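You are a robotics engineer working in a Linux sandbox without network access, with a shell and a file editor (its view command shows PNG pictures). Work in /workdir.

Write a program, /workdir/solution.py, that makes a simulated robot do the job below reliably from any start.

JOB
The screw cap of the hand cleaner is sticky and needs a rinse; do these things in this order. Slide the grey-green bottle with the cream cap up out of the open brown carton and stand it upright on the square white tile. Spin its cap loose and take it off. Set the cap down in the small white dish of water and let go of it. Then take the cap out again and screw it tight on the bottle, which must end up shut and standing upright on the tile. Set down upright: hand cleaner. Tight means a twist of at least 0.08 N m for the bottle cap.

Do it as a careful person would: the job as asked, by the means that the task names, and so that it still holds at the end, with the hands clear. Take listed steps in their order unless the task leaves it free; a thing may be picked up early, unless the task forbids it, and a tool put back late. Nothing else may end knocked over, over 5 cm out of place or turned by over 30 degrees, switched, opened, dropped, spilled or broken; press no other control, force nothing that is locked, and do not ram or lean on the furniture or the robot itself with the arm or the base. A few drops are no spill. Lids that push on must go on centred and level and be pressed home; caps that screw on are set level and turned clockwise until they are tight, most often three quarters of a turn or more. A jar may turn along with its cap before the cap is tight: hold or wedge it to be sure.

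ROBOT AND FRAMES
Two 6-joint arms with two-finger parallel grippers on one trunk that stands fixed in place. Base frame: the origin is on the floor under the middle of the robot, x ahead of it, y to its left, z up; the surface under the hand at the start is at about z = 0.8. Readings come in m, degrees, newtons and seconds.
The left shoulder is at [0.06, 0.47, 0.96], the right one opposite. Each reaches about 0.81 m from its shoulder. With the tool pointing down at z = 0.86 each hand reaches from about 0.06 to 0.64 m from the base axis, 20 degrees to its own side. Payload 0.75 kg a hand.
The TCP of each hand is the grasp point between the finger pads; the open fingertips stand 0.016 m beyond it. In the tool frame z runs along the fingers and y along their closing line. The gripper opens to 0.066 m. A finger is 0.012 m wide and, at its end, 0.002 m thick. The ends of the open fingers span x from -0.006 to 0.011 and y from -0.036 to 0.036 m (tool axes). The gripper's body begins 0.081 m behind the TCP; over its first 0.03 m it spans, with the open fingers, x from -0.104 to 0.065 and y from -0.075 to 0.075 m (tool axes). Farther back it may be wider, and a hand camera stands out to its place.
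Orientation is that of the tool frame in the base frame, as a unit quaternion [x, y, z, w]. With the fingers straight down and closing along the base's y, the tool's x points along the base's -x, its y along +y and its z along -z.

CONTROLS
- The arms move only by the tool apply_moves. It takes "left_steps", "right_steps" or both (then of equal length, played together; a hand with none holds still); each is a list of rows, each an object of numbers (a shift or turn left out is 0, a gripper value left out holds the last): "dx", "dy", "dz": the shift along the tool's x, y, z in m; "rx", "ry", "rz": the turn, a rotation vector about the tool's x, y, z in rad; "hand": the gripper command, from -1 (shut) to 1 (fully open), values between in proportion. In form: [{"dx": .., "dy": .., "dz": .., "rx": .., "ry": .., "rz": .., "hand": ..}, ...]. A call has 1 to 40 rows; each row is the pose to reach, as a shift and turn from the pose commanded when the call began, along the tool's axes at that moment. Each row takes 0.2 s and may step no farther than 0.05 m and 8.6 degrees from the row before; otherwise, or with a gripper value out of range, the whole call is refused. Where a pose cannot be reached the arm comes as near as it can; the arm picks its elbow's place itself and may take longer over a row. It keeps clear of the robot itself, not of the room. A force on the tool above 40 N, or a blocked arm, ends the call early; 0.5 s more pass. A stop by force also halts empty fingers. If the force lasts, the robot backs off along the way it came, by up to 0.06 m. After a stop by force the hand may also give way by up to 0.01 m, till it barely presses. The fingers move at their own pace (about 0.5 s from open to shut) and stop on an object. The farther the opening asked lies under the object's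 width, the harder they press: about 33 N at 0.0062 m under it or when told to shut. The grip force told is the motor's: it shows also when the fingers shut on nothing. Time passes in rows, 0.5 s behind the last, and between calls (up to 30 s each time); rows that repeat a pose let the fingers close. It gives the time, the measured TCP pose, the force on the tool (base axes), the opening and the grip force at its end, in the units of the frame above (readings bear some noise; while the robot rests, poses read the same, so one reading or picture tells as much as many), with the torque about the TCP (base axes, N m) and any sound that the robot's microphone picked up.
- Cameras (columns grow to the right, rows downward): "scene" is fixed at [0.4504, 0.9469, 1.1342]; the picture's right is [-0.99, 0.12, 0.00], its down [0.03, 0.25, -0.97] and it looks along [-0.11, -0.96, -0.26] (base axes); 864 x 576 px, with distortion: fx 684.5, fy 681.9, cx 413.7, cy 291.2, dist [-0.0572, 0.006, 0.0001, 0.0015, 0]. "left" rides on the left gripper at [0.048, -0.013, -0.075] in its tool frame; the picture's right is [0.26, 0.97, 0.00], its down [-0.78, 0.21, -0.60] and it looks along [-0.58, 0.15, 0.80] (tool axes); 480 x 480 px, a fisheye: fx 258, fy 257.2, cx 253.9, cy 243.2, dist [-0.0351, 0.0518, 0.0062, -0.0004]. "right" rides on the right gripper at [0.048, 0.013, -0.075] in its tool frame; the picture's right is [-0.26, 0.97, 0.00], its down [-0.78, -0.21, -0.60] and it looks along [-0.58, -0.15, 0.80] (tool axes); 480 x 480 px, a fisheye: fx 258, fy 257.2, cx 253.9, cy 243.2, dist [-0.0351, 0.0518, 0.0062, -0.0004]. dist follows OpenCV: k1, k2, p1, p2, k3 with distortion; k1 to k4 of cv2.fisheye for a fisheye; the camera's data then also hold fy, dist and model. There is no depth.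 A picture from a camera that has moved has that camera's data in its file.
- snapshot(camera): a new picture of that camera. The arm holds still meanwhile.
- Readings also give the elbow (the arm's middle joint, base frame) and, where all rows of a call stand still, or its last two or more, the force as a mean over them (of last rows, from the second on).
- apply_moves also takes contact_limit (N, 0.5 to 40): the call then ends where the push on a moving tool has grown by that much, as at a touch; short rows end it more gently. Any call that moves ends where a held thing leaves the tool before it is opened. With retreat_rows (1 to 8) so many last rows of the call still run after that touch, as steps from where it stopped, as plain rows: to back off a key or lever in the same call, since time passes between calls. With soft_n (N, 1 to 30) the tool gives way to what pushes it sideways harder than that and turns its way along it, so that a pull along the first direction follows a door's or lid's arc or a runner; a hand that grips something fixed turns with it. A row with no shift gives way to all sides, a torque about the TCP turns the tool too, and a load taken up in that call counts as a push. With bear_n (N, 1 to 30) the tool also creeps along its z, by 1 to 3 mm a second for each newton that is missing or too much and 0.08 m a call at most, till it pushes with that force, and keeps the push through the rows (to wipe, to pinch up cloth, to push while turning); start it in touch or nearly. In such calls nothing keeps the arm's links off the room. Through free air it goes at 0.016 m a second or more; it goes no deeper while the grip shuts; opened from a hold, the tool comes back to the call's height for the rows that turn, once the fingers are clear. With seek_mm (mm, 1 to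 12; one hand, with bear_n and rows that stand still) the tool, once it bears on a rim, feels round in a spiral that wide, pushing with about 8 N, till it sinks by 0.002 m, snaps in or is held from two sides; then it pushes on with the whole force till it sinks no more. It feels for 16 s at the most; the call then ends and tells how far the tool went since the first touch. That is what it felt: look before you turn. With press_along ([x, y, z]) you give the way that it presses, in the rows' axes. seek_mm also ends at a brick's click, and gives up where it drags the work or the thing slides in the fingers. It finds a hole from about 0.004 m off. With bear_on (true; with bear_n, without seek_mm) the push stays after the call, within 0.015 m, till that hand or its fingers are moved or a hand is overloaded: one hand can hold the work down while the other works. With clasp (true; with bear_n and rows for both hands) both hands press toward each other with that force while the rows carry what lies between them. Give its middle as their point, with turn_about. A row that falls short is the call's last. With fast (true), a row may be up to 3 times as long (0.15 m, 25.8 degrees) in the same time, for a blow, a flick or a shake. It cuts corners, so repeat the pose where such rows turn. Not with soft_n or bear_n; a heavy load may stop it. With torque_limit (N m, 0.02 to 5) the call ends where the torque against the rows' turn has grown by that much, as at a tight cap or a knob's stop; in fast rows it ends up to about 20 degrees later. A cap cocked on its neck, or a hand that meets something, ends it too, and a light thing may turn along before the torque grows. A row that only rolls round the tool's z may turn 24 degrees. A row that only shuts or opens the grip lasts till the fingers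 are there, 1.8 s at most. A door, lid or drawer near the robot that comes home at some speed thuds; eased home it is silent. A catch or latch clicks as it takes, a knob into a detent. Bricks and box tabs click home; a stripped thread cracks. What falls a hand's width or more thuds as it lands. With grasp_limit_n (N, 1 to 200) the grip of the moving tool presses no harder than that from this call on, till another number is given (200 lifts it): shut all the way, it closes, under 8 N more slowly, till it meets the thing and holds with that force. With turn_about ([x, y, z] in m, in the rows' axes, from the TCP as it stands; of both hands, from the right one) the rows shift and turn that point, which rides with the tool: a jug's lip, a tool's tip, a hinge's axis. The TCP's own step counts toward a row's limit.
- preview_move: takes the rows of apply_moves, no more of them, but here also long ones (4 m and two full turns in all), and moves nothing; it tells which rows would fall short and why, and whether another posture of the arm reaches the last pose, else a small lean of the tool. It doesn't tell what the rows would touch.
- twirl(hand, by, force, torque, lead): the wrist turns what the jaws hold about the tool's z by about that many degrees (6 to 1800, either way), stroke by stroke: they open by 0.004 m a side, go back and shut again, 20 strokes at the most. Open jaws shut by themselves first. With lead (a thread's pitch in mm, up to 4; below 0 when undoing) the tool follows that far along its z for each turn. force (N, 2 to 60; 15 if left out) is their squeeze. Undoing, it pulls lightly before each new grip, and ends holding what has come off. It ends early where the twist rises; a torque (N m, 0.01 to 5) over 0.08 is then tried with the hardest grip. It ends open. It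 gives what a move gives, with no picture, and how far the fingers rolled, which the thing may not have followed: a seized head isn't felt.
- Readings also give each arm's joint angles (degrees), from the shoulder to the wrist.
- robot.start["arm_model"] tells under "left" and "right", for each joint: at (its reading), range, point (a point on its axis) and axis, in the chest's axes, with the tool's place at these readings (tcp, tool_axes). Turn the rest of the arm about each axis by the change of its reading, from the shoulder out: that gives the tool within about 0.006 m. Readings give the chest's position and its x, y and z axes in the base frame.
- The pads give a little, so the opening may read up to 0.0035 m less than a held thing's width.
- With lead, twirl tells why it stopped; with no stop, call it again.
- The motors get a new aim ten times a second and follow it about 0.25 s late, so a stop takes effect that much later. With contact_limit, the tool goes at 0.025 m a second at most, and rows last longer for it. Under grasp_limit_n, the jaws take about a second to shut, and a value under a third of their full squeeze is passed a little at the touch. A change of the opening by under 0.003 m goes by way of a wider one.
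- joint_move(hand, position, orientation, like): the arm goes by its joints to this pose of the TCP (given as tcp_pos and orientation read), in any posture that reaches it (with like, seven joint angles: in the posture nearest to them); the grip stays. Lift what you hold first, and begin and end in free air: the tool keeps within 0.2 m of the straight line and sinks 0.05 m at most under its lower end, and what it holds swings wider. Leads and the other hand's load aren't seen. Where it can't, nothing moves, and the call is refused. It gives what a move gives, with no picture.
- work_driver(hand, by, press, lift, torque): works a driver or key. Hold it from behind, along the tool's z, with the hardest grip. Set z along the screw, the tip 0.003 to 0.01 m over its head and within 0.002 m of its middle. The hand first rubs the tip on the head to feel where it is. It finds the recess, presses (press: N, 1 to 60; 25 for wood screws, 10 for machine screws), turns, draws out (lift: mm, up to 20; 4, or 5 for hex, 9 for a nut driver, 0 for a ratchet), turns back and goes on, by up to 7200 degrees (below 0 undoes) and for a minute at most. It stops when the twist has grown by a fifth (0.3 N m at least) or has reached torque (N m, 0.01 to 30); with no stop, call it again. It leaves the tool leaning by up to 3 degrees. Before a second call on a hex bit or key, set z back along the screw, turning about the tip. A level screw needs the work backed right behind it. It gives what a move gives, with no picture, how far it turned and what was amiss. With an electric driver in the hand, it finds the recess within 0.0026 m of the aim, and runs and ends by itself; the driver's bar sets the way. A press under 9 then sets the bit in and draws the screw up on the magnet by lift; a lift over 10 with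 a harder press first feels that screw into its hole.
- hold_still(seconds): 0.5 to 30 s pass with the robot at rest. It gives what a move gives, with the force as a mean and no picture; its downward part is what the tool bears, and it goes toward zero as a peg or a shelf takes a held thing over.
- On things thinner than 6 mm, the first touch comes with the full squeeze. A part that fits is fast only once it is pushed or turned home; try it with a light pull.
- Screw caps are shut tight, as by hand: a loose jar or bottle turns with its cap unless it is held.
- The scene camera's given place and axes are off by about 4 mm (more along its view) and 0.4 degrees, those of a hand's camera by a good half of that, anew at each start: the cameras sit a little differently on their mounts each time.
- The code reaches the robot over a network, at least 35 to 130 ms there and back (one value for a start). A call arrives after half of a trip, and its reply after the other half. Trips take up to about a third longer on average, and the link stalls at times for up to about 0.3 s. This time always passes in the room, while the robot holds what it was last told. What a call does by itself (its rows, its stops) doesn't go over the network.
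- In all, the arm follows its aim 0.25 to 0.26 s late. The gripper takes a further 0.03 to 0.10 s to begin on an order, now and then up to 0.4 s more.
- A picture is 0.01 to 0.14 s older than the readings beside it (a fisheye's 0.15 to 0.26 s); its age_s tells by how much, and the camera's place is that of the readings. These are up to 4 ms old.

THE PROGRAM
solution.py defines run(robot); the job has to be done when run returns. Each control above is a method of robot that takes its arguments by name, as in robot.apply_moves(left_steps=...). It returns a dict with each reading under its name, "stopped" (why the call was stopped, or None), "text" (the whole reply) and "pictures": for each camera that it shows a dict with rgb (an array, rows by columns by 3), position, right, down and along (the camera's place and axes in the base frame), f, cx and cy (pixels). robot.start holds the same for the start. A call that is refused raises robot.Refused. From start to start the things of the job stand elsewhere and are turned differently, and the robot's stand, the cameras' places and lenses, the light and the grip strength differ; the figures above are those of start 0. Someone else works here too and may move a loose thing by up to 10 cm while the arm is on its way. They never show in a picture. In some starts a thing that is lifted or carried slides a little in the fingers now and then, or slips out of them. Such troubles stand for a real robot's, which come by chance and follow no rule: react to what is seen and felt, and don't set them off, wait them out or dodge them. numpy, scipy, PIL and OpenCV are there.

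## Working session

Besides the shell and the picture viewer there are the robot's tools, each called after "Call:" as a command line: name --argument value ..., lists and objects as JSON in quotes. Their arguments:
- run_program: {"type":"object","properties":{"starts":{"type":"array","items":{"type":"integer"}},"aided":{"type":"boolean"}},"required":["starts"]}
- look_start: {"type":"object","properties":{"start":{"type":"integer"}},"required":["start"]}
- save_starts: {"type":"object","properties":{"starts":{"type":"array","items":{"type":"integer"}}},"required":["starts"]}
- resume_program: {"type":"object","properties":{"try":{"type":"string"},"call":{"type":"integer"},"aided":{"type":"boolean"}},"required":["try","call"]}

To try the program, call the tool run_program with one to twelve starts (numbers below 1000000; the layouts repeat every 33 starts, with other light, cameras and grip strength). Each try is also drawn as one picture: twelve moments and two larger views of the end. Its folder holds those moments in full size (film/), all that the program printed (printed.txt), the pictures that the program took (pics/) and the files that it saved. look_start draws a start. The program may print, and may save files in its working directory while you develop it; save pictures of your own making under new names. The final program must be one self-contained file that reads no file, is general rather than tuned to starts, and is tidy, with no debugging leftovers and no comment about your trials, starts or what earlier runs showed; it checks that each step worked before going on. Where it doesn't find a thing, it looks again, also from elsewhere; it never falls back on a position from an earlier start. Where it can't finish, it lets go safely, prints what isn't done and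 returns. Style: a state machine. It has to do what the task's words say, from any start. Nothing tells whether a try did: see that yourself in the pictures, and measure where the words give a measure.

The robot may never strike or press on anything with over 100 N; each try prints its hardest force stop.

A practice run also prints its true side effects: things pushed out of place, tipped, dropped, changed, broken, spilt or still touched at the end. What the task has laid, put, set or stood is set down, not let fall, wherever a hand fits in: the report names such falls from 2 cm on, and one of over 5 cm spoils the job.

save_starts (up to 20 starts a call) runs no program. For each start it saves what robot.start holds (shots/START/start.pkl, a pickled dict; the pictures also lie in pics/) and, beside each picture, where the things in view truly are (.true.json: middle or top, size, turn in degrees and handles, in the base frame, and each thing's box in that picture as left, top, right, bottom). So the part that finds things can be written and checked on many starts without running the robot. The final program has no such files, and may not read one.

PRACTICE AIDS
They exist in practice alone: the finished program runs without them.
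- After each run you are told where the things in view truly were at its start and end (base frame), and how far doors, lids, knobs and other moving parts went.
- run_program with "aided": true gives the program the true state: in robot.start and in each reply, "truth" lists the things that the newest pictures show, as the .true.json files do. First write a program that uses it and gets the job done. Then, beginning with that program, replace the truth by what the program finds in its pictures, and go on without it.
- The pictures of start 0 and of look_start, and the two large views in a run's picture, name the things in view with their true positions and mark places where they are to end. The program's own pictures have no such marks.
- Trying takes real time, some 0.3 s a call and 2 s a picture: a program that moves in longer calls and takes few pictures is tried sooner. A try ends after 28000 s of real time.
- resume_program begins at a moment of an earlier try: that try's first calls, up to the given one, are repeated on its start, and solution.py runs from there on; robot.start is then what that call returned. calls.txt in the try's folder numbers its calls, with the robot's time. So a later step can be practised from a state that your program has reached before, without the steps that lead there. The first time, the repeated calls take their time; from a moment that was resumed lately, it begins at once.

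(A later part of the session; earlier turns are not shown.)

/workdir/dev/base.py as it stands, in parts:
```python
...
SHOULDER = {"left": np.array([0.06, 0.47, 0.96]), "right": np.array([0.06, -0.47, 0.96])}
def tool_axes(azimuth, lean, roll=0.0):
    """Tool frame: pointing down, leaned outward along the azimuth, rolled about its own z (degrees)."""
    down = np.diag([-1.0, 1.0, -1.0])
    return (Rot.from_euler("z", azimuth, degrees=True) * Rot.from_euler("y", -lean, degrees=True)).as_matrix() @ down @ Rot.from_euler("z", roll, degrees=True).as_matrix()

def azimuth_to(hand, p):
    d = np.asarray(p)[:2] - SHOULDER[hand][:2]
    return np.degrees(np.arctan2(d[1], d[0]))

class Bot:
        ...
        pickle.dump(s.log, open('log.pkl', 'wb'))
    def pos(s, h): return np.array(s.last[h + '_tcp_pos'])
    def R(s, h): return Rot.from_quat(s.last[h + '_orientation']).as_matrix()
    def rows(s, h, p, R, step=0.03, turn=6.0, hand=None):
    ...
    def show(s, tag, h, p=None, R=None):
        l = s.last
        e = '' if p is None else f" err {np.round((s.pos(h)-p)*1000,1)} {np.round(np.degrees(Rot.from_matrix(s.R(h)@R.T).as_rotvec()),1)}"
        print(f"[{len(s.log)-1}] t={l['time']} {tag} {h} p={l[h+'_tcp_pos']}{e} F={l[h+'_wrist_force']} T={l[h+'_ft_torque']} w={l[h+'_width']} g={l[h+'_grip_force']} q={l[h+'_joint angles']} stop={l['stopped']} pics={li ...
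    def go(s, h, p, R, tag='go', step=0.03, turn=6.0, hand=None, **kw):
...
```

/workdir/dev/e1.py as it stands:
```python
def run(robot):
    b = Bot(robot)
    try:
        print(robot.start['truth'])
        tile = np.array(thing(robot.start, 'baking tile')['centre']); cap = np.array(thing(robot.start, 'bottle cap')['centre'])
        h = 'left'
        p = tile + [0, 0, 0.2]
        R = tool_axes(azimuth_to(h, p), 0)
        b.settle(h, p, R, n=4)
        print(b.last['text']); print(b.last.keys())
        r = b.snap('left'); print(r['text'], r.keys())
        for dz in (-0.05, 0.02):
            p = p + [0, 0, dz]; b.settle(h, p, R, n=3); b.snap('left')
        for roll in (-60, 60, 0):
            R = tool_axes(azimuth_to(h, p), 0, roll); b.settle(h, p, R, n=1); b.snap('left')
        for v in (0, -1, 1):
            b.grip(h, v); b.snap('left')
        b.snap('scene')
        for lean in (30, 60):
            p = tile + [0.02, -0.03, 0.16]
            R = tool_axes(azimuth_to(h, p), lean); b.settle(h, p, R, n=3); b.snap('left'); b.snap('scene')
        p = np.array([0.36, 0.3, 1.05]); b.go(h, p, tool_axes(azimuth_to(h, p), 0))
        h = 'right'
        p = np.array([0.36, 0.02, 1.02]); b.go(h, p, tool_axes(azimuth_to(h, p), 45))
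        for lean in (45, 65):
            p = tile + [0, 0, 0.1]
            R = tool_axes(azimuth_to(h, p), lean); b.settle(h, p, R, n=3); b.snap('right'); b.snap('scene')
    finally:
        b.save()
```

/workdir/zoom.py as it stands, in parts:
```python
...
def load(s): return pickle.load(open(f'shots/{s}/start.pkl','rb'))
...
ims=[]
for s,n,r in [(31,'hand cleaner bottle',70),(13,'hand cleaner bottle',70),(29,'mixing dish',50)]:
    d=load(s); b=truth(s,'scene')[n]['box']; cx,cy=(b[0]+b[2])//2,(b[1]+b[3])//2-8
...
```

```bash
cd /workdir; cat > dev/util.py <<'E'
import pickle,glob,json,numpy as np,cv2
from scipy.spatial.transform import Rotation as Rot
def project(pic,P):
    P=np.asarray(P,float); A=np.array([pic['right'],pic['down'],pic['along']]); c=(P-pic['position'])@A.T
    x,y,z=c[...,0],c[...,1],c[...,2]; k=pic['dist']
    if pic['model']=='fisheye':
        r=np.hypot(x,y); t=np.arctan2(r,z); t2=t*t; td=t*(1+t2*(k[0]+t2*(k[1]+t2*(k[2]+t2*k[3])))); s=td/np.maximum(r,1e-9); u,v=x*s,y*s
    else:
        a,b=x/z,y/z; r2=a*a+b*b; g=1+r2*(k[0]+r2*(k[1]+r2*k[4])); u=a*g+2*k[2]*a*b+k[3]*(r2+2*a*a); v=b*g+k[2]*(r2+2*b*b)+2*k[3]*a*b
    return np.stack([u*pic['f']+pic['cx'],v*pic['fy']+pic['cy']],-1)
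def tile_outline(t,n=20,z=0.806):
    a=np.radians(t['yaw']); R=np.array([[np.cos(a),-np.sin(a)],[np.sin(a),np.cos(a)]]); s=np.linspace(-1,1,n); o=np.ones(n)
    q=np.vstack([np.c_[s,-o],np.c_[o,s],np.c_[-s,o],np.c_[-o,-s]])*0.075
    return np.c_[q@R.T+t['centre'][:2],np.full(len(q),z)]
def circle(c,r,z,n=40):
    a=np.linspace(0,2*np.pi,n); return np.c_[c[0]+r*np.cos(a),c[1]+r*np.sin(a),np.full(n,z)]
def dots(im,uv,col=(255,0,0),s=1):
    for u,v in uv:
        if np.isfinite(u) and abs(u)<5e3 and abs(v)<5e3: cv2.circle(im,(int(round((u+.5)*s-.5)),int(round((v+.5)*s-.5))),1,col,-1)
def grid(ims,n,path,w=None):
    ims=[cv2.resize(i,(w,int(w*i.shape[0]/i.shape[1])),interpolation=cv2.INTER_AREA) if w else i for i in ims]
    H=max(i.shape[0] for i in ims); W=max(i.shape[1] for i in ims)
    ims=[np.pad(i,((0,H-i.shape[0]),(0,W-i.shape[1]),(0,0))) for i in ims]
    while len(ims)%n: ims.append(np.zeros_like(ims[0]))
    cv2.imwrite(path,np.vstack([np.hstack(ims[i:i+n]) for i in range(0,len(ims),n)])[:,:,::-1],[cv2.IMWRITE_JPEG_QUALITY,90])
def thing(rep,name):
    for t in rep['truth']:
        if t['name']==name and 'centre' in t: return t
def lastrun(k=1): return sorted(glob.glob('/workdir/runs/*'))[-k]
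E
cat > dev/v1.py <<'E'
from util import *
L=pickle.load(open(lastrun()+'/log.pkl','rb')); T=L[0][1]; ims=[]
for i,(tag,r) in enumerate(L):
    if tag!='snap': continue
    for c,p in r['pictures'].items():
        if c=='scene': continue
        im=p['rgb'].copy()
        dots(im,project(p,tile_outline(thing(T,'baking tile'))))
        dots(im,project(p,circle(thing(T,'mixing dish')['centre'],0.036,0.827)))
        dots(im,project(p,circle(thing(T,'bottle cap')['centre'],0.0125,0.943,16)))
        R=Rot.from_quat(r[c+'_orientation']).as_matrix(); w=r[c+'_width']/2
        F=np.array([[x,y,0.016] for x in(-0.006,0.011) for y in (-w,w)]+[[0,0,0]])
        dots(im,project(p,F@R.T+r[c+'_tcp_pos']),(0,255,0))
        cv2.putText(im,str(i),(5,25),0,0.8,(0,255,255),2); ims.append(im)
grid(ims[:1]+ims[3:],4,'/workdir/v/a.jpg')
E
cd dev; python3 v1.py
```

```text
(no output)
```

View /workdir/v/a.jpg

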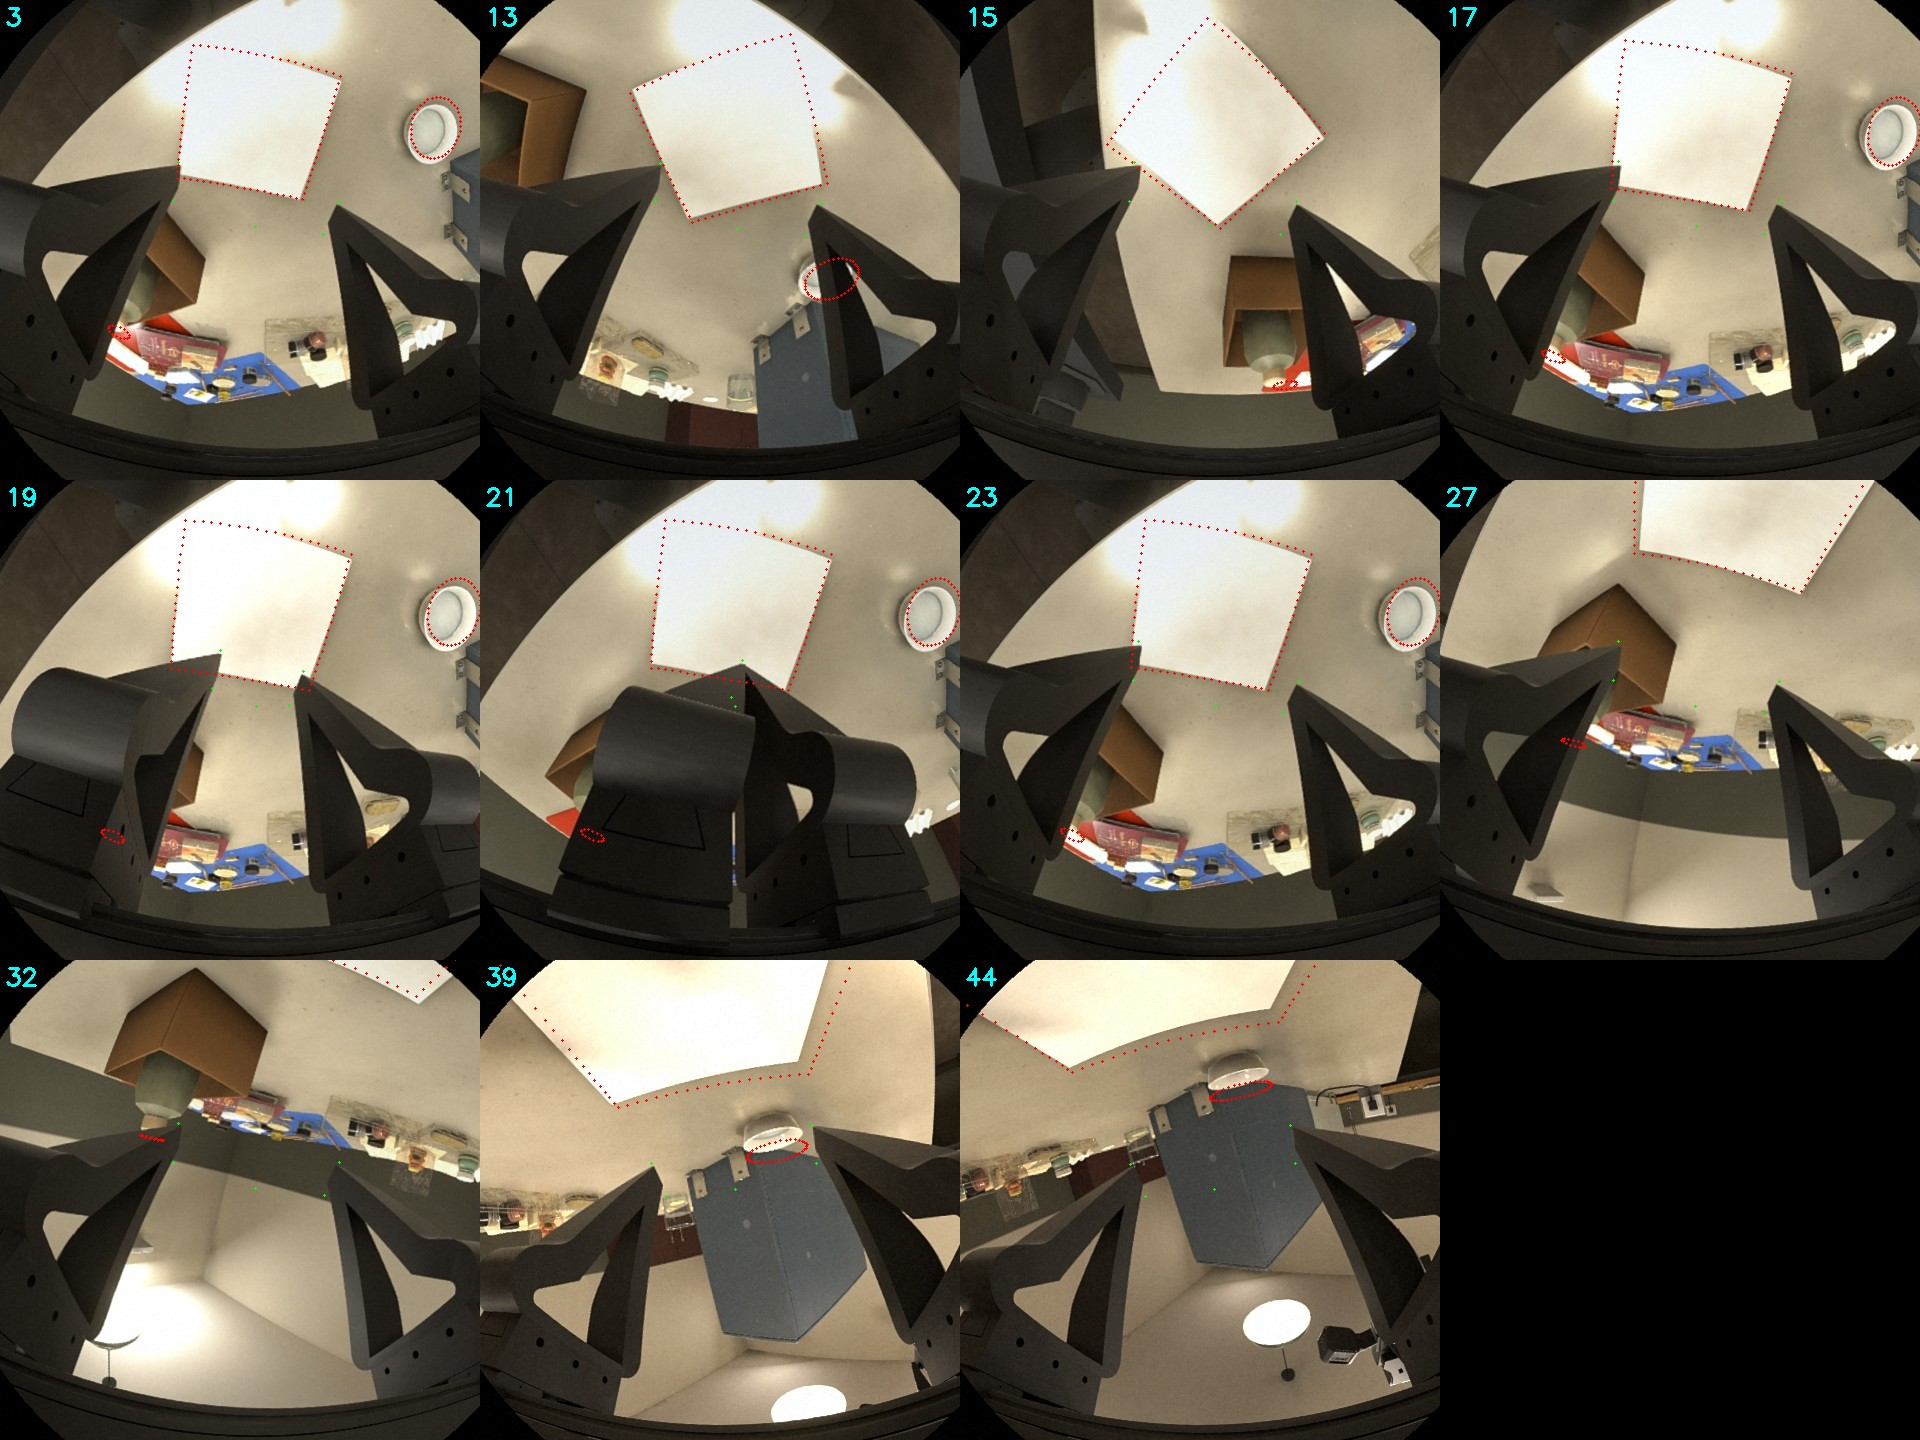

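```bash
cd /workdir; cat > dev/e2.py <<'E'
def run(robot):
    b = Bot(robot); rng = np.random.default_rng(0); rec = []
    cmd = {h: (b.pos(h), b.R(h)) for h in SHOULDER}
    def go(h, p, R, pad=0):
        p0, R0 = cmd[h]; d = R0.T @ (p - p0); w = Rot.from_matrix(R0.T @ R).as_rotvec()
        n = int(max(1, np.ceil(np.linalg.norm(d) / 0.02), np.ceil(np.degrees(np.linalg.norm(w)) / 6)))
        rows = [dict(zip(('dx', 'dy', 'dz', 'rx', 'ry', 'rz'), map(float, np.r_[d, w] * k / n))) for k in list(range(1, n + 1)) + [n] * pad]
        b.last = robot.apply_moves(**{h + '_steps': rows}); cmd[h] = (p, R)
        rec.append((h, p, R, {k: v for k, v in b.last.items() if k != 'truth'}))
    for h, c, lean in (('left', np.array([0.40, 0.12, 0.96]), 0), ('right', np.array([0.38, 0.02, 0.93]), 80)):
        if h == 'right':
            p = np.array([0.36, 0.4, 1.05]); go('left', p, tool_axes(azimuth_to('left', p), 0))
            p = np.array([0.30, -0.1, 1.05]); go(h, p, tool_axes(azimuth_to(h, p), 60))
        R = tool_axes(azimuth_to(h, c), lean)
        go(h, c, R)
        for i in range(3):
            b.last = robot.hold_still(seconds=1.0); rec.append((h, c, R, {k: v for k, v in b.last.items() if k != 'truth'}))
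        a = np.radians(azimuth_to(h, c))
        for ax in (np.array([0, 0, 1.]), np.array([-np.sin(a), np.cos(a), 0]), np.array([np.cos(a), np.sin(a), 0])):
            for k in (2, 4, 6, 8, 10, 12, 10, 8, 6, 4, 2, 0, -2, -4, -6, -8, -10, -6, -3, 0):
                p = c + ax * k / 1000; go(h, p, tool_axes(azimuth_to(h, p), lean), 2)
        for i in range(30):
            p = c + rng.normal(size=3) * 0.008
            go(h, p, Rot.from_rotvec(rng.normal(size=3) * 0.015).as_matrix() @ R, 2)
    pickle.dump((robot.start['arm_model'], rec), open('rec.pkl', 'wb'))
E
cat dev/base.py dev/e2.py > solution.py
```

```text
(no output)
```

Call:
run_program --starts '[1]'

```text
start 1: the program ran to its end; ended at 241 s after 190 calls; force stops 0; side effects: none; picture: runs/004_start1/film.png
truly, at the start (base frame, m): hand cleaner bottle middle [0.495, -0.112, 0.869], turned 66.0 degrees; baking tile top [0.421, 0.102, 0.805], turned -132.0 degrees; bottle cap middle [0.495, -0.112, 0.936], turned 66.0 degrees; mixing dish top [0.507, 0.289, 0.804], turned -39.0 degrees; open carton middle [0.5, -0.12, 0.842], turned 90.0 degrees; baking tile middle [0.421, 0.102, 0.803], turned -132.0 degrees; mixing dish middle [0.507, 0.289, 0.813], turned -39.0 degrees; top left small parts cabinet drawer middle [0.65, 0.38, 1.048], slid to 0.0 (shut 0.0, open 0.125); second left small parts cabinet drawer middle [0.65, 0.38, 0.975], slid to 0.0 (shut 0.0, open 0.125); marbled clay charm middle [0.649, 0.38, 0.96], turned 180.0 degrees; third left small parts cabinet drawer middle [0.65, 0.38, 0.902], slid to 0.0 (shut 0.0, open 0.125); clay mould pack middle [0.724, -0.242, 0.824], turned -43.0 degrees; marbled clay charm middle [0.649, 0.38, 0.887], turned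 140.0 degrees; melamine board middle [0.692, -0.363, 0.802], turned 89.0 degrees
truly, at the end (base frame, m): hand cleaner bottle middle [0.495, -0.112, 0.869], turned 66.0 degrees; baking tile top [0.421, 0.102, 0.805], turned -132.0 degrees; bottle cap middle [0.495, -0.112, 0.936], turned 66.0 degrees; mixing dish top [0.507, 0.289, 0.804], turned -39.0 degrees; baking tile middle [0.421, 0.102, 0.803], turned -132.0 degrees; open carton middle [0.5, -0.12, 0.842], turned 90.0 degrees; top left small parts cabinet drawer middle [0.65, 0.38, 1.048], slid to 0.0 (shut 0.0, open 0.125); second left small parts cabinet drawer middle [0.65, 0.38, 0.975], slid to 0.0 (shut 0.0, open 0.125); mixing dish middle [0.507, 0.289, 0.813], turned -39.0 degrees; marbled clay charm middle [0.649, 0.38, 0.96], turned 180.0 degrees; third left small parts cabinet drawer middle [0.65, 0.38, 0.902], slid to 0.0 (shut 0.0, open 0.125); marbled clay charm middle [0.649, 0.38, 0.887], turned 140.0 degrees; clay mould pack middle [0.724, -0.242, 0.824], turned -43.0 degrees; clear plastic box middle [0.811, 0.006, 0.818], turned 64.0 degrees; copper mica jar middle [0.818, 0.026, 0.819], turned 25.0 degrees; copper mica jar lid middle [0.823, 0.015, 0.819], turned 25.0 degrees
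truly, parts that move: top left small parts cabinet drawer slides from 0 (shut) to 125 (open) mm: 0 at the start, 0 to 0 on the way, 0 at the end; second left small parts cabinet drawer slides from 0 (shut) to 125 (open) mm: 0 at the start, 0 to 0 on the way, 0 at the end; third left small parts cabinet drawer slides from 0 (shut) to 125 (open) mm: 0 at the start, 0 to 0 on the way, 0 at the end
```

```bash
cd /workdir/dev; cat > kin.py <<'E'
import numpy as np
from scipy.spatial.transform import Rotation as Rot
J6=[0,1,3,4,5,6]
class Kin:
    def __init__(s,m,chest=(0,0,0.96)):
        s.at=np.array(m['at'])[J6]; s.pt=np.array(m['point'])[J6]+chest; ax=np.array(m['axis'])[J6]; s.ax=ax/np.linalg.norm(ax,axis=1)[:,None]
        s.tcp=np.array(m['tcp'])+chest; s.R0=Rot.from_matrix(np.array(m['tool_axes']).T).as_matrix()
    def fk(s,q):
        R=np.eye(3); t=np.zeros(3); A=[];P=[]
        for a,p,d in zip(s.ax,s.pt,np.radians(q-s.at)):
            A.append(R@a); P.append(R@p+t); Q=Rot.from_rotvec(a*d).as_matrix(); t=t+R@(p-Q@p); R=R@Q
        p=R@s.tcp+t; A=np.array(A)
        return p,R@s.R0,np.vstack([np.cross(A,p-np.array(P)).T,A.T])
    def ik(s,p,R,q):
        q=np.array(q,float)
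        for i in range(50):
            p0,R0,J=s.fk(q); e=np.r_[p-p0,Rot.from_matrix(R@R0.T).as_rotvec()]
            q+=np.degrees(np.linalg.solve(J.T@J+1e-5*np.eye(6),J.T@e))
        return q
E
cat > a2.py <<'E'
from util import *; from kin import *
np.set_printoptions(precision=2,suppress=True,linewidth=170)
m,rec=pickle.load(open('/workdir/runs/004_start1/rec.pkl','rb'))
for H in ('left','right'):
    K=Kin(m[H]); X=[];Y=[];Q=[]
    for i,(h,p,R,r) in enumerate(rec):
        if h!=H: continue
        q=np.array(r[h+'_joint angles'])[J6]; pm=np.array(r[h+'_tcp_pos']); Rm=Rot.from_quat(r[h+'_orientation']).as_matrix()
        p0,R0,J=K.fk(q); qm=K.ik(pm,Rm,q); qc=K.ik(p,R,q); tau=J.T@np.r_[r[h+'_wrist_force'],r[h+'_ft_torque']]
        X.append(qc-qm);Y.append(tau);Q.append(qm)
        n=len(X)
        if n<26 or (44<n<50 and H=='left'): print(n,'fkerr',(p0-pm)*1000 if n==2 else '','err',(pm-p)*1000,'q',qm[:5],'lag',qc-qm,'tau',tau)
    X=np.array(X)[2:-2];Y=np.array(Y)[2:-2]
    for j in range(6):
        c=np.polyfit(X[:,j],Y[:,j],1); print(H,j,'fit',c,'res',np.std(np.polyval(c,X[:,j])-Y[:,j]).round(2),'lag pct',np.percentile(X[:,j],[2,25,50,75,98]),'tau',np.percentile(Y[:,j],[2,25,50,75,98]))
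E
python3 a2.py
```

```text
1 fkerr  err [-2.6  2.4  2.7] q [45.81 26.46 71.12  0.11 82.42] lag [ 0.02  0.87 -0.91 -0.11  0.08 -0.26] tau [0.18 1.67 5.85 0.06 4.22 0.03]
2 fkerr [-0.54  0.25  0.21] err [-1.   2.2  3. ] q [45.75 26.68 70.71 -0.04 82.55] lag [ 0.08  0.66 -0.5   0.04 -0.05 -0.22] tau [-0.38  1.41  5.3  -0.04  3.76  0.02]
3 fkerr  err [-0.8  1.9  3.1] q [45.76 26.75 70.57 -0.04 82.61] lag [ 0.07  0.58 -0.36  0.04 -0.12 -0.23] tau [-0.38  1.31  4.6  -0.07  3.29  0.03]
4 fkerr  err [-0.6  1.7  3.2] q [45.78 26.73 70.58 -0.09 82.52] lag [ 0.05  0.6  -0.37  0.09 -0.02 -0.25] tau [0.07 0.51 3.58 0.14 2.83 0.05]
5 fkerr  err [-0.7  1.2  2. ] q [45.83 26.77 70.36 -0.09 82.69] lag [ 0.    0.51 -0.44  0.09  0.15 -0.15] tau [-0.06  2.07  5.81  0.09  3.54  0.01]
6 fkerr  err [-1.2  1.6  0.4] q [45.86 26.74 70.34 -0.15 82.9 ] lag [-0.03  0.49 -0.72  0.15  0.29 -0.24] tau [0.32 2.14 5.36 0.22 3.13 0.03]
7 fkerr  err [-0.9  1.3  1.3] q [45.88 26.68 69.89 -0.19 83.31] lag [-0.05  0.5  -0.57  0.2   0.23 -0.26] tau [-0.22 -0.15  1.98  0.    1.71  0.01]
8 fkerr  err [-1.2  1.6 -0.2] q [45.86 26.65 69.83 -0.15 83.5 ] lag [-0.03  0.48 -0.82  0.15  0.4  -0.23] tau [-0.48  2.14  5.09 -0.11  2.93  0.01]
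9 fkerr  err [-0.4  0.6  0.9] q [45.89 26.78 69.03 -0.19 84.07] lag [-0.06  0.3  -0.32  0.2   0.19 -0.23] tau [-0.12  2.03  5.58  0.07  3.43  0.01]
10 fkerr  err [-0.6  0.8  0.2] q [45.92 26.8  68.74 -0.25 84.48] lag [-0.09  0.24 -0.35  0.26  0.13 -0.3 ] tau [-0.09  2.32  5.4   0.03  3.13  0.  ]
11 fkerr  err [-0.5  0.7  2.2] q [45.87 26.8  68.75 -0.15 84.44] lag [-0.05  0.28 -0.04  0.15 -0.18 -0.25] tau [-0.58 -0.42  0.86 -0.13  1.15  0.02]
12 fkerr  err [-0.1  0.3  4.1] q [45.89 26.84 68.69 -0.19 84.34] lag [-0.06  0.28  0.32  0.2  -0.44 -0.22] tau [-0.13 -0.58  0.2   0.03  0.68 -0.  ]
13 fkerr  err [ 0.7 -0.5  4.7] q [45.9  26.85 68.96 -0.22 83.71] lag [-0.07  0.33  0.36  0.23 -0.17 -0.28] tau [ 0.07 -2.8  -3.09  0.11 -0.93  0.02]
14 fkerr  err [ 0.9 -0.7  6.2] q [45.92 26.84 69.07 -0.27 83.5 ] lag [-0.09  0.39  0.56  0.27 -0.31 -0.31] tau [ 0.01 -2.57 -2.44  0.04 -0.52 -0.  ]
15 fkerr  err [ 0.3 -0.1  5.6] q [45.9  26.8  69.64 -0.22 83.08] lag [-0.07  0.49  0.28  0.23 -0.24 -0.29] tau [-0.37 -2.76 -2.96 -0.08 -0.82  0.05]
16 fkerr  err [ 0.5 -0.4  5.8] q [45.93 26.84 69.92 -0.27 82.66] lag [-0.1   0.5   0.3   0.27 -0.16 -0.32] tau [-0.15 -2.88 -2.57  0.   -0.46  0.02]
17 fkerr  err [ 0.7 -0.7  6.4] q [45.89 26.92 70.05 -0.16 82.39] lag [-0.07  0.48  0.45  0.17 -0.25 -0.27] tau [-0.26 -2.65 -2.47 -0.04 -0.47  0.02]
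18 fkerr  err [ 0.7 -0.9  7.2] q [45.91 26.98 70.18 -0.16 82.2 ] lag [-0.08  0.48  0.61  0.17 -0.4  -0.29] tau [-0.31 -2.32 -1.96 -0.04 -0.22  0.01]
19 fkerr  err [ 1.  -0.9  7.5] q [45.88 27.07 70.36 -0.16 81.94] lag [-0.06  0.45  0.71  0.17 -0.48 -0.26] tau [-0.46 -2.93 -2.46 -0.13 -0.34  0.06]
20 fkerr  err [ 1.1 -1.   7. ] q [45.88 27.18 70.67 -0.16 81.52] lag [-0.06  0.41  0.68  0.17 -0.41 -0.26] tau [-0.4  -2.63 -2.15 -0.13 -0.22  0.03]
21 fkerr  err [ 1.2 -1.2  7.3] q [45.89 27.27 70.84 -0.16 81.25] lag [-0.06  0.38  0.78  0.17 -0.49 -0.27] tau [-0.08 -3.06 -2.5   0.03 -0.32  0.02]
22 fkerr  err [ 0.2 -0.4  3.2] q [45.94 27.31 70.8  -0.24 81.66] lag [-0.11  0.21  0.27  0.24 -0.21 -0.18] tau [0.46 1.09 4.14 0.26 2.63 0.02]
23 fkerr  err [-0.2  0.   0.3] q [45.93 27.26 70.86 -0.19 81.76] lag [-0.1   0.16 -0.21  0.2   0.21 -0.16] tau [-0.1   1.51  3.73  0.02  2.12  0.01]
24 fkerr  err [-0.5  0.5 -1.2] q [45.92 27.29 70.53 -0.21 82.32] lag [-0.09  0.05 -0.31  0.21  0.17 -0.15] tau [-0.15  2.45  5.27  0.01  2.91  0.02]
25 fkerr  err [-1.53 -0.69 -1.  ] q [45.87 27.31 70.45 -0.21 82.37] lag [-0.27  0.03 -0.24  0.21  0.12 -0.1 ] tau [-0.1   1.18  3.11  0.04  1.93  0.07]
45 fkerr  err [-1.79  0.83  0.8 ] q [45.98 27.49 69.8  -0.16 82.94] lag [-0.15  0.28 -0.3   0.17 -0.17  0.05] tau [0.38 2.44 5.69 0.08 3.3  0.01]
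46 fkerr  err [-1.89  0.97  2.6 ] q [45.95 27.73 69.06 -0.1  83.29] lag [-0.12  0.48 -0.29  0.11 -0.24  0.04] tau [0.91 1.55 5.77 0.36 3.82 0.04]
47 fkerr  err [-0.78  0.8   2.3 ] q [45.87 28.38 68.05 -0.1  83.66] lag [-0.04  0.27 -0.01  0.11 -0.31  0.12] tau [0.35 1.98 5.83 0.1  3.68 0.01]
48 fkerr  err [-0.57  0.84  2.7 ] q [45.83 28.73 67.4  -0.04 83.81] lag [ 0.    0.37 -0.1   0.04 -0.17  0.17] tau [0.18 2.24 6.1  0.   3.82 0.01]
49 fkerr  err [-1.07  1.27  2.3 ] q [45.86 29.16 66.76 -0.1  84.17] lag [-0.03  0.39 -0.22  0.11 -0.22  0.14] tau [0.28 1.94 6.02 0.05 3.95 0.02]
left 0 fit [-1.4   0.02] res 0.3 lag pct [-0.25 -0.1  -0.04  0.07  0.28] tau [-0.51 -0.23  0.01  0.3   0.81]
left 1 fit [0.54 0.47] res 1.69 lag pct [-1.87 -0.8   0.03  0.35  0.72] tau [-2.89 -0.92  0.37  1.96  2.97]
left 2 fit [-7.18  1.92] res 2.72 lag pct [-0.82 -0.21  0.27  0.5   0.87] tau [-6.05 -3.03  1.91  5.17  6.18]
left 3 fit [-0.1   0.02] res 0.15 lag pct [-0.33  0.04  0.14  0.2   0.27] tau [-0.31 -0.08  0.01  0.1   0.36]
left 4 fit [4.54 1.53] res 2.43 lag pct [-0.76 -0.41 -0.26 -0.05  0.45] tau [-4.38 -1.25  1.16  3.13  3.98]
left 5 fit [-0.06  0.01] res 0.03 lag pct [-0.31 -0.2   0.02  0.16  0.39] tau [-0.05 -0.01  0.01  0.02  0.06]
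1 fkerr  err [ 2.2  0.1 -4. ] q [ 56.97 -12.21 125.11  -2.67   8.2 ] lag [ 0.05 -0.66  0.47  2.77 -0.87 -2.72] tau [-0.46  0.52 -4.07  0.02 -1.59  0.06]
2 fkerr [-0.27  0.5   0.09] err [-2.3 -1.5  0. ] q [ 56.87  27.97 111.96  -0.4  -39.1 ] lag [-0.03  0.64 -0.48  0.38 -0.95 -0.12] tau [ 0.58 -2.05  2.29 -0.03 -0.01  0.09]
3 fkerr  err [-1.7 -0.6  0.4] q [ 56.84  28.12 111.73  -0.57 -39.2 ] lag [ 0.01  0.49 -0.25  0.55 -0.85 -0.23] tau [ 1.1  -2.52  1.3  -0.14 -0.23  0.1 ]
4 fkerr  err [-1.4 -0.4  0.8] q [ 56.84  28.13 111.66  -0.5  -39.22] lag [ 0.01  0.48 -0.18  0.48 -0.83 -0.14] tau [ 0.51 -2.39  1.49 -0.05 -0.2   0.07]
5 fkerr  err [-1.  -0.5  1. ] q [ 56.78  28.12 111.62  -0.59 -39.18] lag [ 0.07  0.49 -0.14  0.57 -0.88 -0.2 ] tau [ 0.51 -1.92  1.17 -0.05 -0.15  0.05]
6 fkerr  err [-0.8 -0.3 -0.9] q [ 56.77  28.23 111.59  -0.61 -39.48] lag [ 0.08  0.09 -0.12  0.6  -0.28 -0.28] tau [ 0.55 -0.42  2.09 -0.11 -0.15  0.  ]
7 fkerr  err [-0.7 -0.3 -3.4] q [ 56.77  28.2  111.53  -0.57 -39.13] lag [ 0.08 -0.17 -0.07  0.55 -0.33 -0.3 ] tau [ 0.34  0.4   1.62 -0.16  0.02 -0.09]
8 fkerr  err [-0.7 -0.1 -5.8] q [ 56.75  28.21 111.46  -0.72 -38.89] lag [ 0.1  -0.47 -0.02  0.7  -0.27 -0.41] tau [-0.    1.4   0.91  0.01  0.19 -0.  ]
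9 fkerr  err [-0.8 -0.3 -9.1] q [ 56.78  28.2  111.45  -0.54 -38.46] lag [ 0.06 -0.75 -0.02  0.53 -0.39 -0.23] tau [-0.19  2.31  1.69 -0.02  0.53 -0.05]
10 fkerr  err [ -0.8   0.  -11.5] q [ 56.81  28.2  111.35  -0.49 -38.14] lag [ 0.03 -1.03  0.06  0.48 -0.4  -0.13] tau [-0.7   2.87  1.92  0.11  0.7  -0.04]
11 fkerr  err [ -0.8   0.  -13.9] q [ 56.75  28.16 111.31  -0.77 -37.8 ] lag [ 0.09 -1.27  0.09  0.76 -0.44 -0.37] tau [ 0.3   4.06  2.96 -0.    1.12  0.06]
12 fkerr  err [ -0.6   0.1 -11.4] q [ 56.79  28.15 111.28  -0.54 -37.88] lag [ 0.06 -0.98  0.14  0.52 -0.67 -0.24] tau [0.25 2.51 1.84 0.01 0.84 0.07]
13 fkerr  err [-0.4  0.2 -9. ] q [ 56.78  28.12 111.23  -0.57 -37.8 ] lag [ 0.07 -0.66  0.21  0.55 -1.05 -0.26] tau [ 0.52  2.06  0.99 -0.02  0.91  0.08]
14 fkerr  err [-0.2 -0.1 -5.8] q [ 56.69  28.06 111.32  -0.79 -38.15] lag [ 0.15 -0.32  0.13  0.78 -1.   -0.33] tau [-0.14  0.69 -0.37  0.02  0.43 -0.  ]
15 fkerr  err [ 0.   0.1 -2.7] q [ 56.68  28.03 111.28  -0.82 -38.3 ] lag [ 0.17  0.    0.18  0.81 -1.15 -0.42] tau [-0.04 -0.72 -0.67  0.    0.04 -0.03]
16 fkerr  err [0.  0.3 0.4] q [ 56.7   28.04 111.3   -0.79 -38.69] lag [ 0.15  0.28  0.17  0.77 -1.06 -0.38] tau [ 0.13 -1.63 -0.68 -0.02 -0.18  0.01]
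17 fkerr  err [0.3 0.6 3.6] q [ 56.76  28.09 111.26  -0.46 -39.11] lag [ 0.09  0.53  0.21  0.45 -0.94 -0.21] tau [-0.08 -2.47 -1.38 -0.08 -0.48 -0.09]
18 fkerr  err [0.3 0.6 5.2] q [ 56.7   28.25 111.31  -0.71 -39.57] lag [ 0.14  0.66  0.18  0.69 -0.78 -0.33] tau [-0.02 -2.96 -1.22 -0.05 -0.6  -0.04]
19 fkerr  err [0.3 0.2 5.4] q [ 56.67  28.47 111.4   -0.75 -39.88] lag [ 0.18  0.73  0.09  0.74 -0.77 -0.36] tau [-0.35 -3.12 -1.44 -0.01 -0.65 -0.08]
20 fkerr  err [0.1 0.5 4.2] q [ 56.76  28.87 111.34  -0.51 -40.04] lag [ 0.09  0.62  0.14  0.5  -0.9  -0.2 ] tau [-0.14 -3.62 -1.66 -0.04 -0.85 -0.06]
21 fkerr  err [0.5 0.5 4.1] q [ 56.71  29.21 111.29  -0.58 -40.33] lag [ 0.14  0.58  0.19  0.57 -0.91 -0.24] tau [ 0.36 -2.75 -1.17 -0.13 -0.53 -0.05]
22 fkerr  err [0.2 0.1 4.9] q [ 56.71  29.32 111.42  -0.57 -40.57] lag [ 0.13  0.76  0.06  0.56 -0.96 -0.24] tau [ 0.07 -2.97 -1.24 -0.08 -0.63 -0.07]
23 fkerr  err [0.2 0.  0.6] q [ 56.63  29.36 111.44  -0.91 -40.63] lag [ 0.22  0.13  0.05  0.9  -0.31 -0.47] tau [ 0.56 -0.07 -0.86 -0.07 -0.3   0.04]
24 fkerr  err [ 0.1 -0.2 -4.2] q [ 56.7   29.35 111.4   -0.58 -40.  ] lag [ 0.14 -0.3   0.08  0.57 -0.5  -0.19] tau [0.   0.88 0.63 0.05 0.03 0.04]
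25 fkerr  err [ 0.1 -0.4 -8.7] q [ 56.63  29.44 111.4   -0.88 -39.84] lag [ 0.22 -0.83  0.08  0.86 -0.22 -0.43] tau [ 0.28  2.16  0.99 -0.03  0.41  0.02]
right 0 fit [-2.57  0.32] res 0.41 lag pct [-0.17  0.01  0.11  0.18  0.45] tau [-1.12 -0.38 -0.    0.48  1.1 ]
right 1 fit [-3.55 -0.41] res 0.66 lag pct [-1.54 -0.86 -0.58  0.24  0.78] tau [-3.15 -1.44  1.09  2.66  5.78]
right 2 fit [-4.31  0.66] res 1.03 lag pct [-0.77 -0.29  0.07  0.2   0.69] tau [-2.66 -0.97  0.35  2.08  4.5 ]
right 3 fit [-0.03  0.  ] res 0.1 lag pct [-0.32  0.05  0.23  0.55  0.87] tau [-0.19 -0.07  0.    0.07  0.18]
right 4 fit [0.15 0.47] res 0.72 lag pct [-1.16 -0.82 -0.45 -0.27  0.15] tau [-0.83 -0.15  0.44  0.87  1.74]
right 5 fit [0.04 0.  ] res 0.06 lag pct [-0.42 -0.2   0.13  0.31  0.57] tau [-0.09 -0.05  0.    0.06  0.11]
```

```bash
cd /workdir; cat > dev/arm.py <<'E'
import pickle, time
import numpy as np, cv2
from scipy.spatial.transform import Rotation as Rot

JOINTS = [0, 1, 3, 4, 5, 6]
DEAD_BAND = np.array([0.08, 0.55, 0.35, 0.0, 0.22, 0.0])
ROW_KEYS = ("dx", "dy", "dz", "rx", "ry", "rz")


def turn(vector):
    return Rot.from_rotvec(vector).as_matrix()


def rotvec(matrix):
    return Rot.from_matrix(matrix).as_rotvec()


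def tool_axes(azimuth, lean, roll=0.0):
    """Tool frame that points down, leans outward along the azimuth and is rolled about its own z."""
    azimuth, lean, roll = np.radians([azimuth, lean, roll])
    return turn([0, 0, azimuth]) @ turn([0, -lean, 0]) @ np.diag([-1.0, 1.0, -1.0]) @ turn([0, 0, roll])


class Link:
    def __init__(self, robot):
        self.robot, self.reading, self.log = robot, robot.start, [('start', robot.start)]
    def call(self, name, **args):
        self.reading = getattr(self.robot, name)(**args); self.log.append((name, self.reading)); return self.reading
    def snap(self, camera):
        rep = self.robot.snapshot(camera=camera); self.log.append(('snap', {**self.reading, **rep})); self.shot = rep
        return rep['pictures'][camera]
    def save(self):
        pickle.dump(self.log, open('log.pkl', 'wb'))


class Arm:
    def __init__(self, link, side):
        self.link, self.side = link, side
        start = link.robot.start
        model, chest, axes = start["arm_model"][side], np.array(start["chest position"]), np.array(start["chest axes"])
        self.zero = np.array(model["at"])[JOINTS]
        self.points = np.array(model["point"])[JOINTS] @ axes + chest
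        self.axes = np.array(model["axis"])[JOINTS] @ axes
        self.axes /= np.linalg.norm(self.axes, axis=1)[:, None]
        self.home = np.array(model["tcp"]) @ axes + chest, turn(rotvec((np.array(model["tool_axes"]) @ axes).T))
        self.shoulder = self.points[1]
        self.lag = np.zeros(6)

    def read(self, name): return self.link.reading[f"{self.side}_{name}"]
    @property
    def pos(self): return np.array(self.read("tcp_pos"))
    @property
    def rot(self): return Rot.from_quat(self.read("orientation")).as_matrix()
    @property
    def joints(self): return np.array(self.read("joint angles"))[JOINTS]
    def azimuth(self, p): return np.degrees(np.arctan2(p[1] - self.shoulder[1], p[0] - self.shoulder[0]))
    def frame(self, p, lean, roll=0.0): return tool_axes(self.azimuth(p), lean, roll)

    def forward(self, q):
        R, t, axes, points = np.eye(3), np.zeros(3), [], []
        for axis, point, step in zip(self.axes, self.points, Rot.from_rotvec(self.axes * np.radians(q - self.zero)[:, None]).as_matrix()):
            axes.append(R @ axis)
            points.append(R @ point + t)
            t, R = t + R @ (point - step @ point), R @ step
        p = R @ self.home[0] + t
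        return p, R @ self.home[1], np.vstack([np.cross(axes, p - np.array(points)).T, 0.2 * np.array(axes).T])

    def inverse(self, p, R, q):
        for _ in range(6):
            p0, R0, J = self.forward(q)
            q = q + np.degrees(np.linalg.solve(J.T @ J + 1e-4 * np.eye(6), J.T @ np.r_[p - p0, 0.2 * rotvec(R @ R0.T)]))
        return q

    def move(self, p, R, step=0.025, swing=6.0, grip=None, rest=1, **options):
        p0, R0 = self.pos, self.rot
        shift, spin = np.asarray(p) - p0, rotvec(R @ R0.T)
        count = int(np.clip(np.ceil(max(np.linalg.norm(shift) / step, np.degrees(np.linalg.norm(spin)) / swing)), 1, 40 - rest))
        q = begin = self.inverse(p0, R0, self.joints)
        lag = self.lag.copy()
        base_p, base_R, _ = self.forward(q + lag)
        rows = []
        for k in range(1, count + 1):
            way_p, way_R = p0 + shift * k / count, turn(spin * k / count) @ R0
            nxt = self.inverse(way_p, way_R, q)
            way = np.sign(nxt - q)
            lag += way * np.maximum(0, DEAD_BAND - way * lag) * np.minimum(1, np.abs(nxt - q) * count / 0.1)
            q = nxt
            plain_p, plain_R, _ = self.forward(q)
            lead_p, lead_R, _ = self.forward(q + lag)
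            aim_p, aim_R = way_p + lead_p - plain_p, lead_R @ plain_R.T @ way_R
            rows.append(dict(zip(ROW_KEYS, map(float, np.r_[base_R.T @ (aim_p - base_p), rotvec(base_R.T @ aim_R)]))))
            if grip is not None:
                rows[-1]["hand"] = grip
        reply = self.link.call("apply_moves", **{f"{self.side}_steps": rows + rows[-1:] * rest}, **options)
        self.lag = np.clip(q + lag - self.inverse(self.pos, self.rot, self.joints), -DEAD_BAND, DEAD_BAND) * (reply["stopped"] is None)
        return reply

    def settle(self, p, R, tol=0.001, tries=5, **options):
        for k in range(tries):
            if self.move(p, R, **options)["stopped"] or np.linalg.norm(self.pos - p) < tol:
                break
        return k + 1

    def grip(self, value, rows=3, **options):
        return self.link.call("apply_moves", **{f"{self.side}_steps": [{"hand": float(value)}] * rows}, **options)

    def show(self, tag, p=None):
        l = self.link.reading; h = self.side
        e = '' if p is None else f" err {np.round((self.pos-p)*1000,1)}"
        print(f"[{len(self.link.log)-1}] t={l['time']} {tag} {h[0]} p={l[h+'_tcp_pos']}{e} F={np.round(l[h+'_wrist_force']).astype(int)} Tz={l[h+'_ft_torque'][2]} w={l[h+'_width']} g={l[h+'_grip_force']} stop={l['stopped']}", file=OUT, flush=True)

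OUT = open('out.txt', 'w')
def say(*a): print(*a, file=OUT, flush=True)
def thing(rep, name):
    for t in rep['truth']:
        if t['name'] == name and 'centre' in t: return t
E
cat > dev/e3.py <<'E'
def run(robot):
    k = Link(robot); rng = np.random.default_rng(0); L, R_ = Arm(k, 'left'), Arm(k, 'right')
    for a, c, lean in ((L, np.array([0.40, 0.12, 0.96]), 0), (R_, np.array([0.37, 0.02, 0.93]), 80)):
        if a is R_:
            p = np.array([0.36, 0.4, 1.05]); L.move(p, L.frame(p, 0))
            p = np.array([0.30, -0.1, 1.05]); a.move(p, a.frame(p, 60))
        E = []
        for i in range(16):
            p = c + rng.normal(size=3) * (0.003 if i % 2 else 0.012); e = []
            for j in range(4):
                a.move(p, a.frame(p, lean)); e.append(np.linalg.norm(a.pos - p) * 1000)
            E.append(e)
        say(a.side, np.mean(E, 0).round(2), np.max(E, 0).round(2), np.round(E, 1)[:6].tolist())
E
cat dev/arm.py dev/e3.py > solution.py
```

```text
(no output)
```

Call:
run_program --starts '[1]' --aided true

```text
start 1: the program ran to its end; ended at 140 s after 130 calls; force stops 0; side effects: none; picture: runs/005_start1/film.png
truly, at the start (base frame, m): hand cleaner bottle middle [0.495, -0.112, 0.869], turned 66.0 degrees; baking tile top [0.421, 0.102, 0.805], turned -132.0 degrees; bottle cap middle [0.495, -0.112, 0.936], turned 66.0 degrees; mixing dish top [0.507, 0.289, 0.804], turned -39.0 degrees; open carton middle [0.5, -0.12, 0.842], turned 90.0 degrees; baking tile middle [0.421, 0.102, 0.803], turned -132.0 degrees; mixing dish middle [0.507, 0.289, 0.813], turned -39.0 degrees; top left small parts cabinet drawer middle [0.65, 0.38, 1.048], slid to 0.0 (shut 0.0, open 0.125); second left small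 parts cabinet drawer middle [0.65, 0.38, 0.975], slid to 0.0 (shut 0.0, open 0.125); marbled clay charm middle [0.649, 0.38, 0.96], turned 180.0 degrees; third left small parts cabinet drawer middle [0.65, 0.38, 0.902], slid to 0.0 (shut 0.0, open 0.125); clay mould pack middle [0.724, -0.242, 0.824], turned -43.0 degrees; marbled clay charm middle [0.649, 0.38, 0.887], turned 140.0 degrees; melamine board middle [0.692, -0.363, 0.802], turned 89.0 degrees
truly, at the end (base frame, m): hand cleaner bottle middle [0.495, -0.112, 0.869], turned 66.0 degrees; baking tile top [0.421, 0.102, 0.805], turned -132.0 degrees; bottle cap middle [0.495, -0.112, 0.936], turned 66.0 degrees; mixing dish top [0.507, 0.289, 0.804], turned -39.0 degrees; baking tile middle [0.421, 0.102, 0.803], turned -132.0 degrees; open carton middle [0.5, -0.12, 0.842], turned 90.0 degrees; top left small parts cabinet drawer middle [0.65, 0.38, 1.048], slid to 0.0 (shut 0.0, open 0.125); second left small parts cabinet drawer middle [0.65, 0.38, 0.975], slid to 0.0 (shut 0.0, open 0.125); marbled clay charm middle [0.649, 0.38, 0.96], turned 180.0 degrees; mixing dish middle [0.507, 0.289, 0.813], turned -39.0 degrees; third left small parts cabinet drawer middle [0.65, 0.38, 0.902], slid to 0.0 (shut 0.0, open 0.125); marbled clay charm middle [0.649, 0.38, 0.887], turned 140.0 degrees
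truly, parts that move: top left small parts cabinet drawer slides from 0 (shut) to 125 (open) mm: 0 at the start, 0 to 0 on the way, 0 at the end; second left small parts cabinet drawer slides from 0 (shut) to 125 (open) mm: 0 at the start, 0 to 0 on the way, 0 at the end; third left small parts cabinet drawer slides from 0 (shut) to 125 (open) mm: 0 at the start, 0 to 0 on the way, 0 at the end
```

```bash
cd /workdir; cat $(ls -d runs/* | tail -1)/out.txt
```

```text
left [5.38 1.38 1.54 1.62] [10.84  4.65  4.85  3.4 ] [[0.6, 1.4, 1.2, 1.0], [0.7, 0.9, 1.4, 1.7], [3.6, 2.2, 1.7, 1.7], [9.7, 1.1, 4.1, 3.3], [0.4, 0.8, 0.7, 1.2], [7.5, 0.4, 0.3, 1.8]]
right [4.57 2.07 1.74 1.69] [9.4  4.82 5.52 2.79] [[1.7, 1.7, 1.6, 2.6], [7.3, 1.6, 0.4, 1.5], [4.4, 4.0, 4.6, 2.4], [2.4, 2.7, 0.6, 0.7], [7.1, 2.5, 1.5, 2.5], [6.3, 0.5, 2.9, 2.7]]
```

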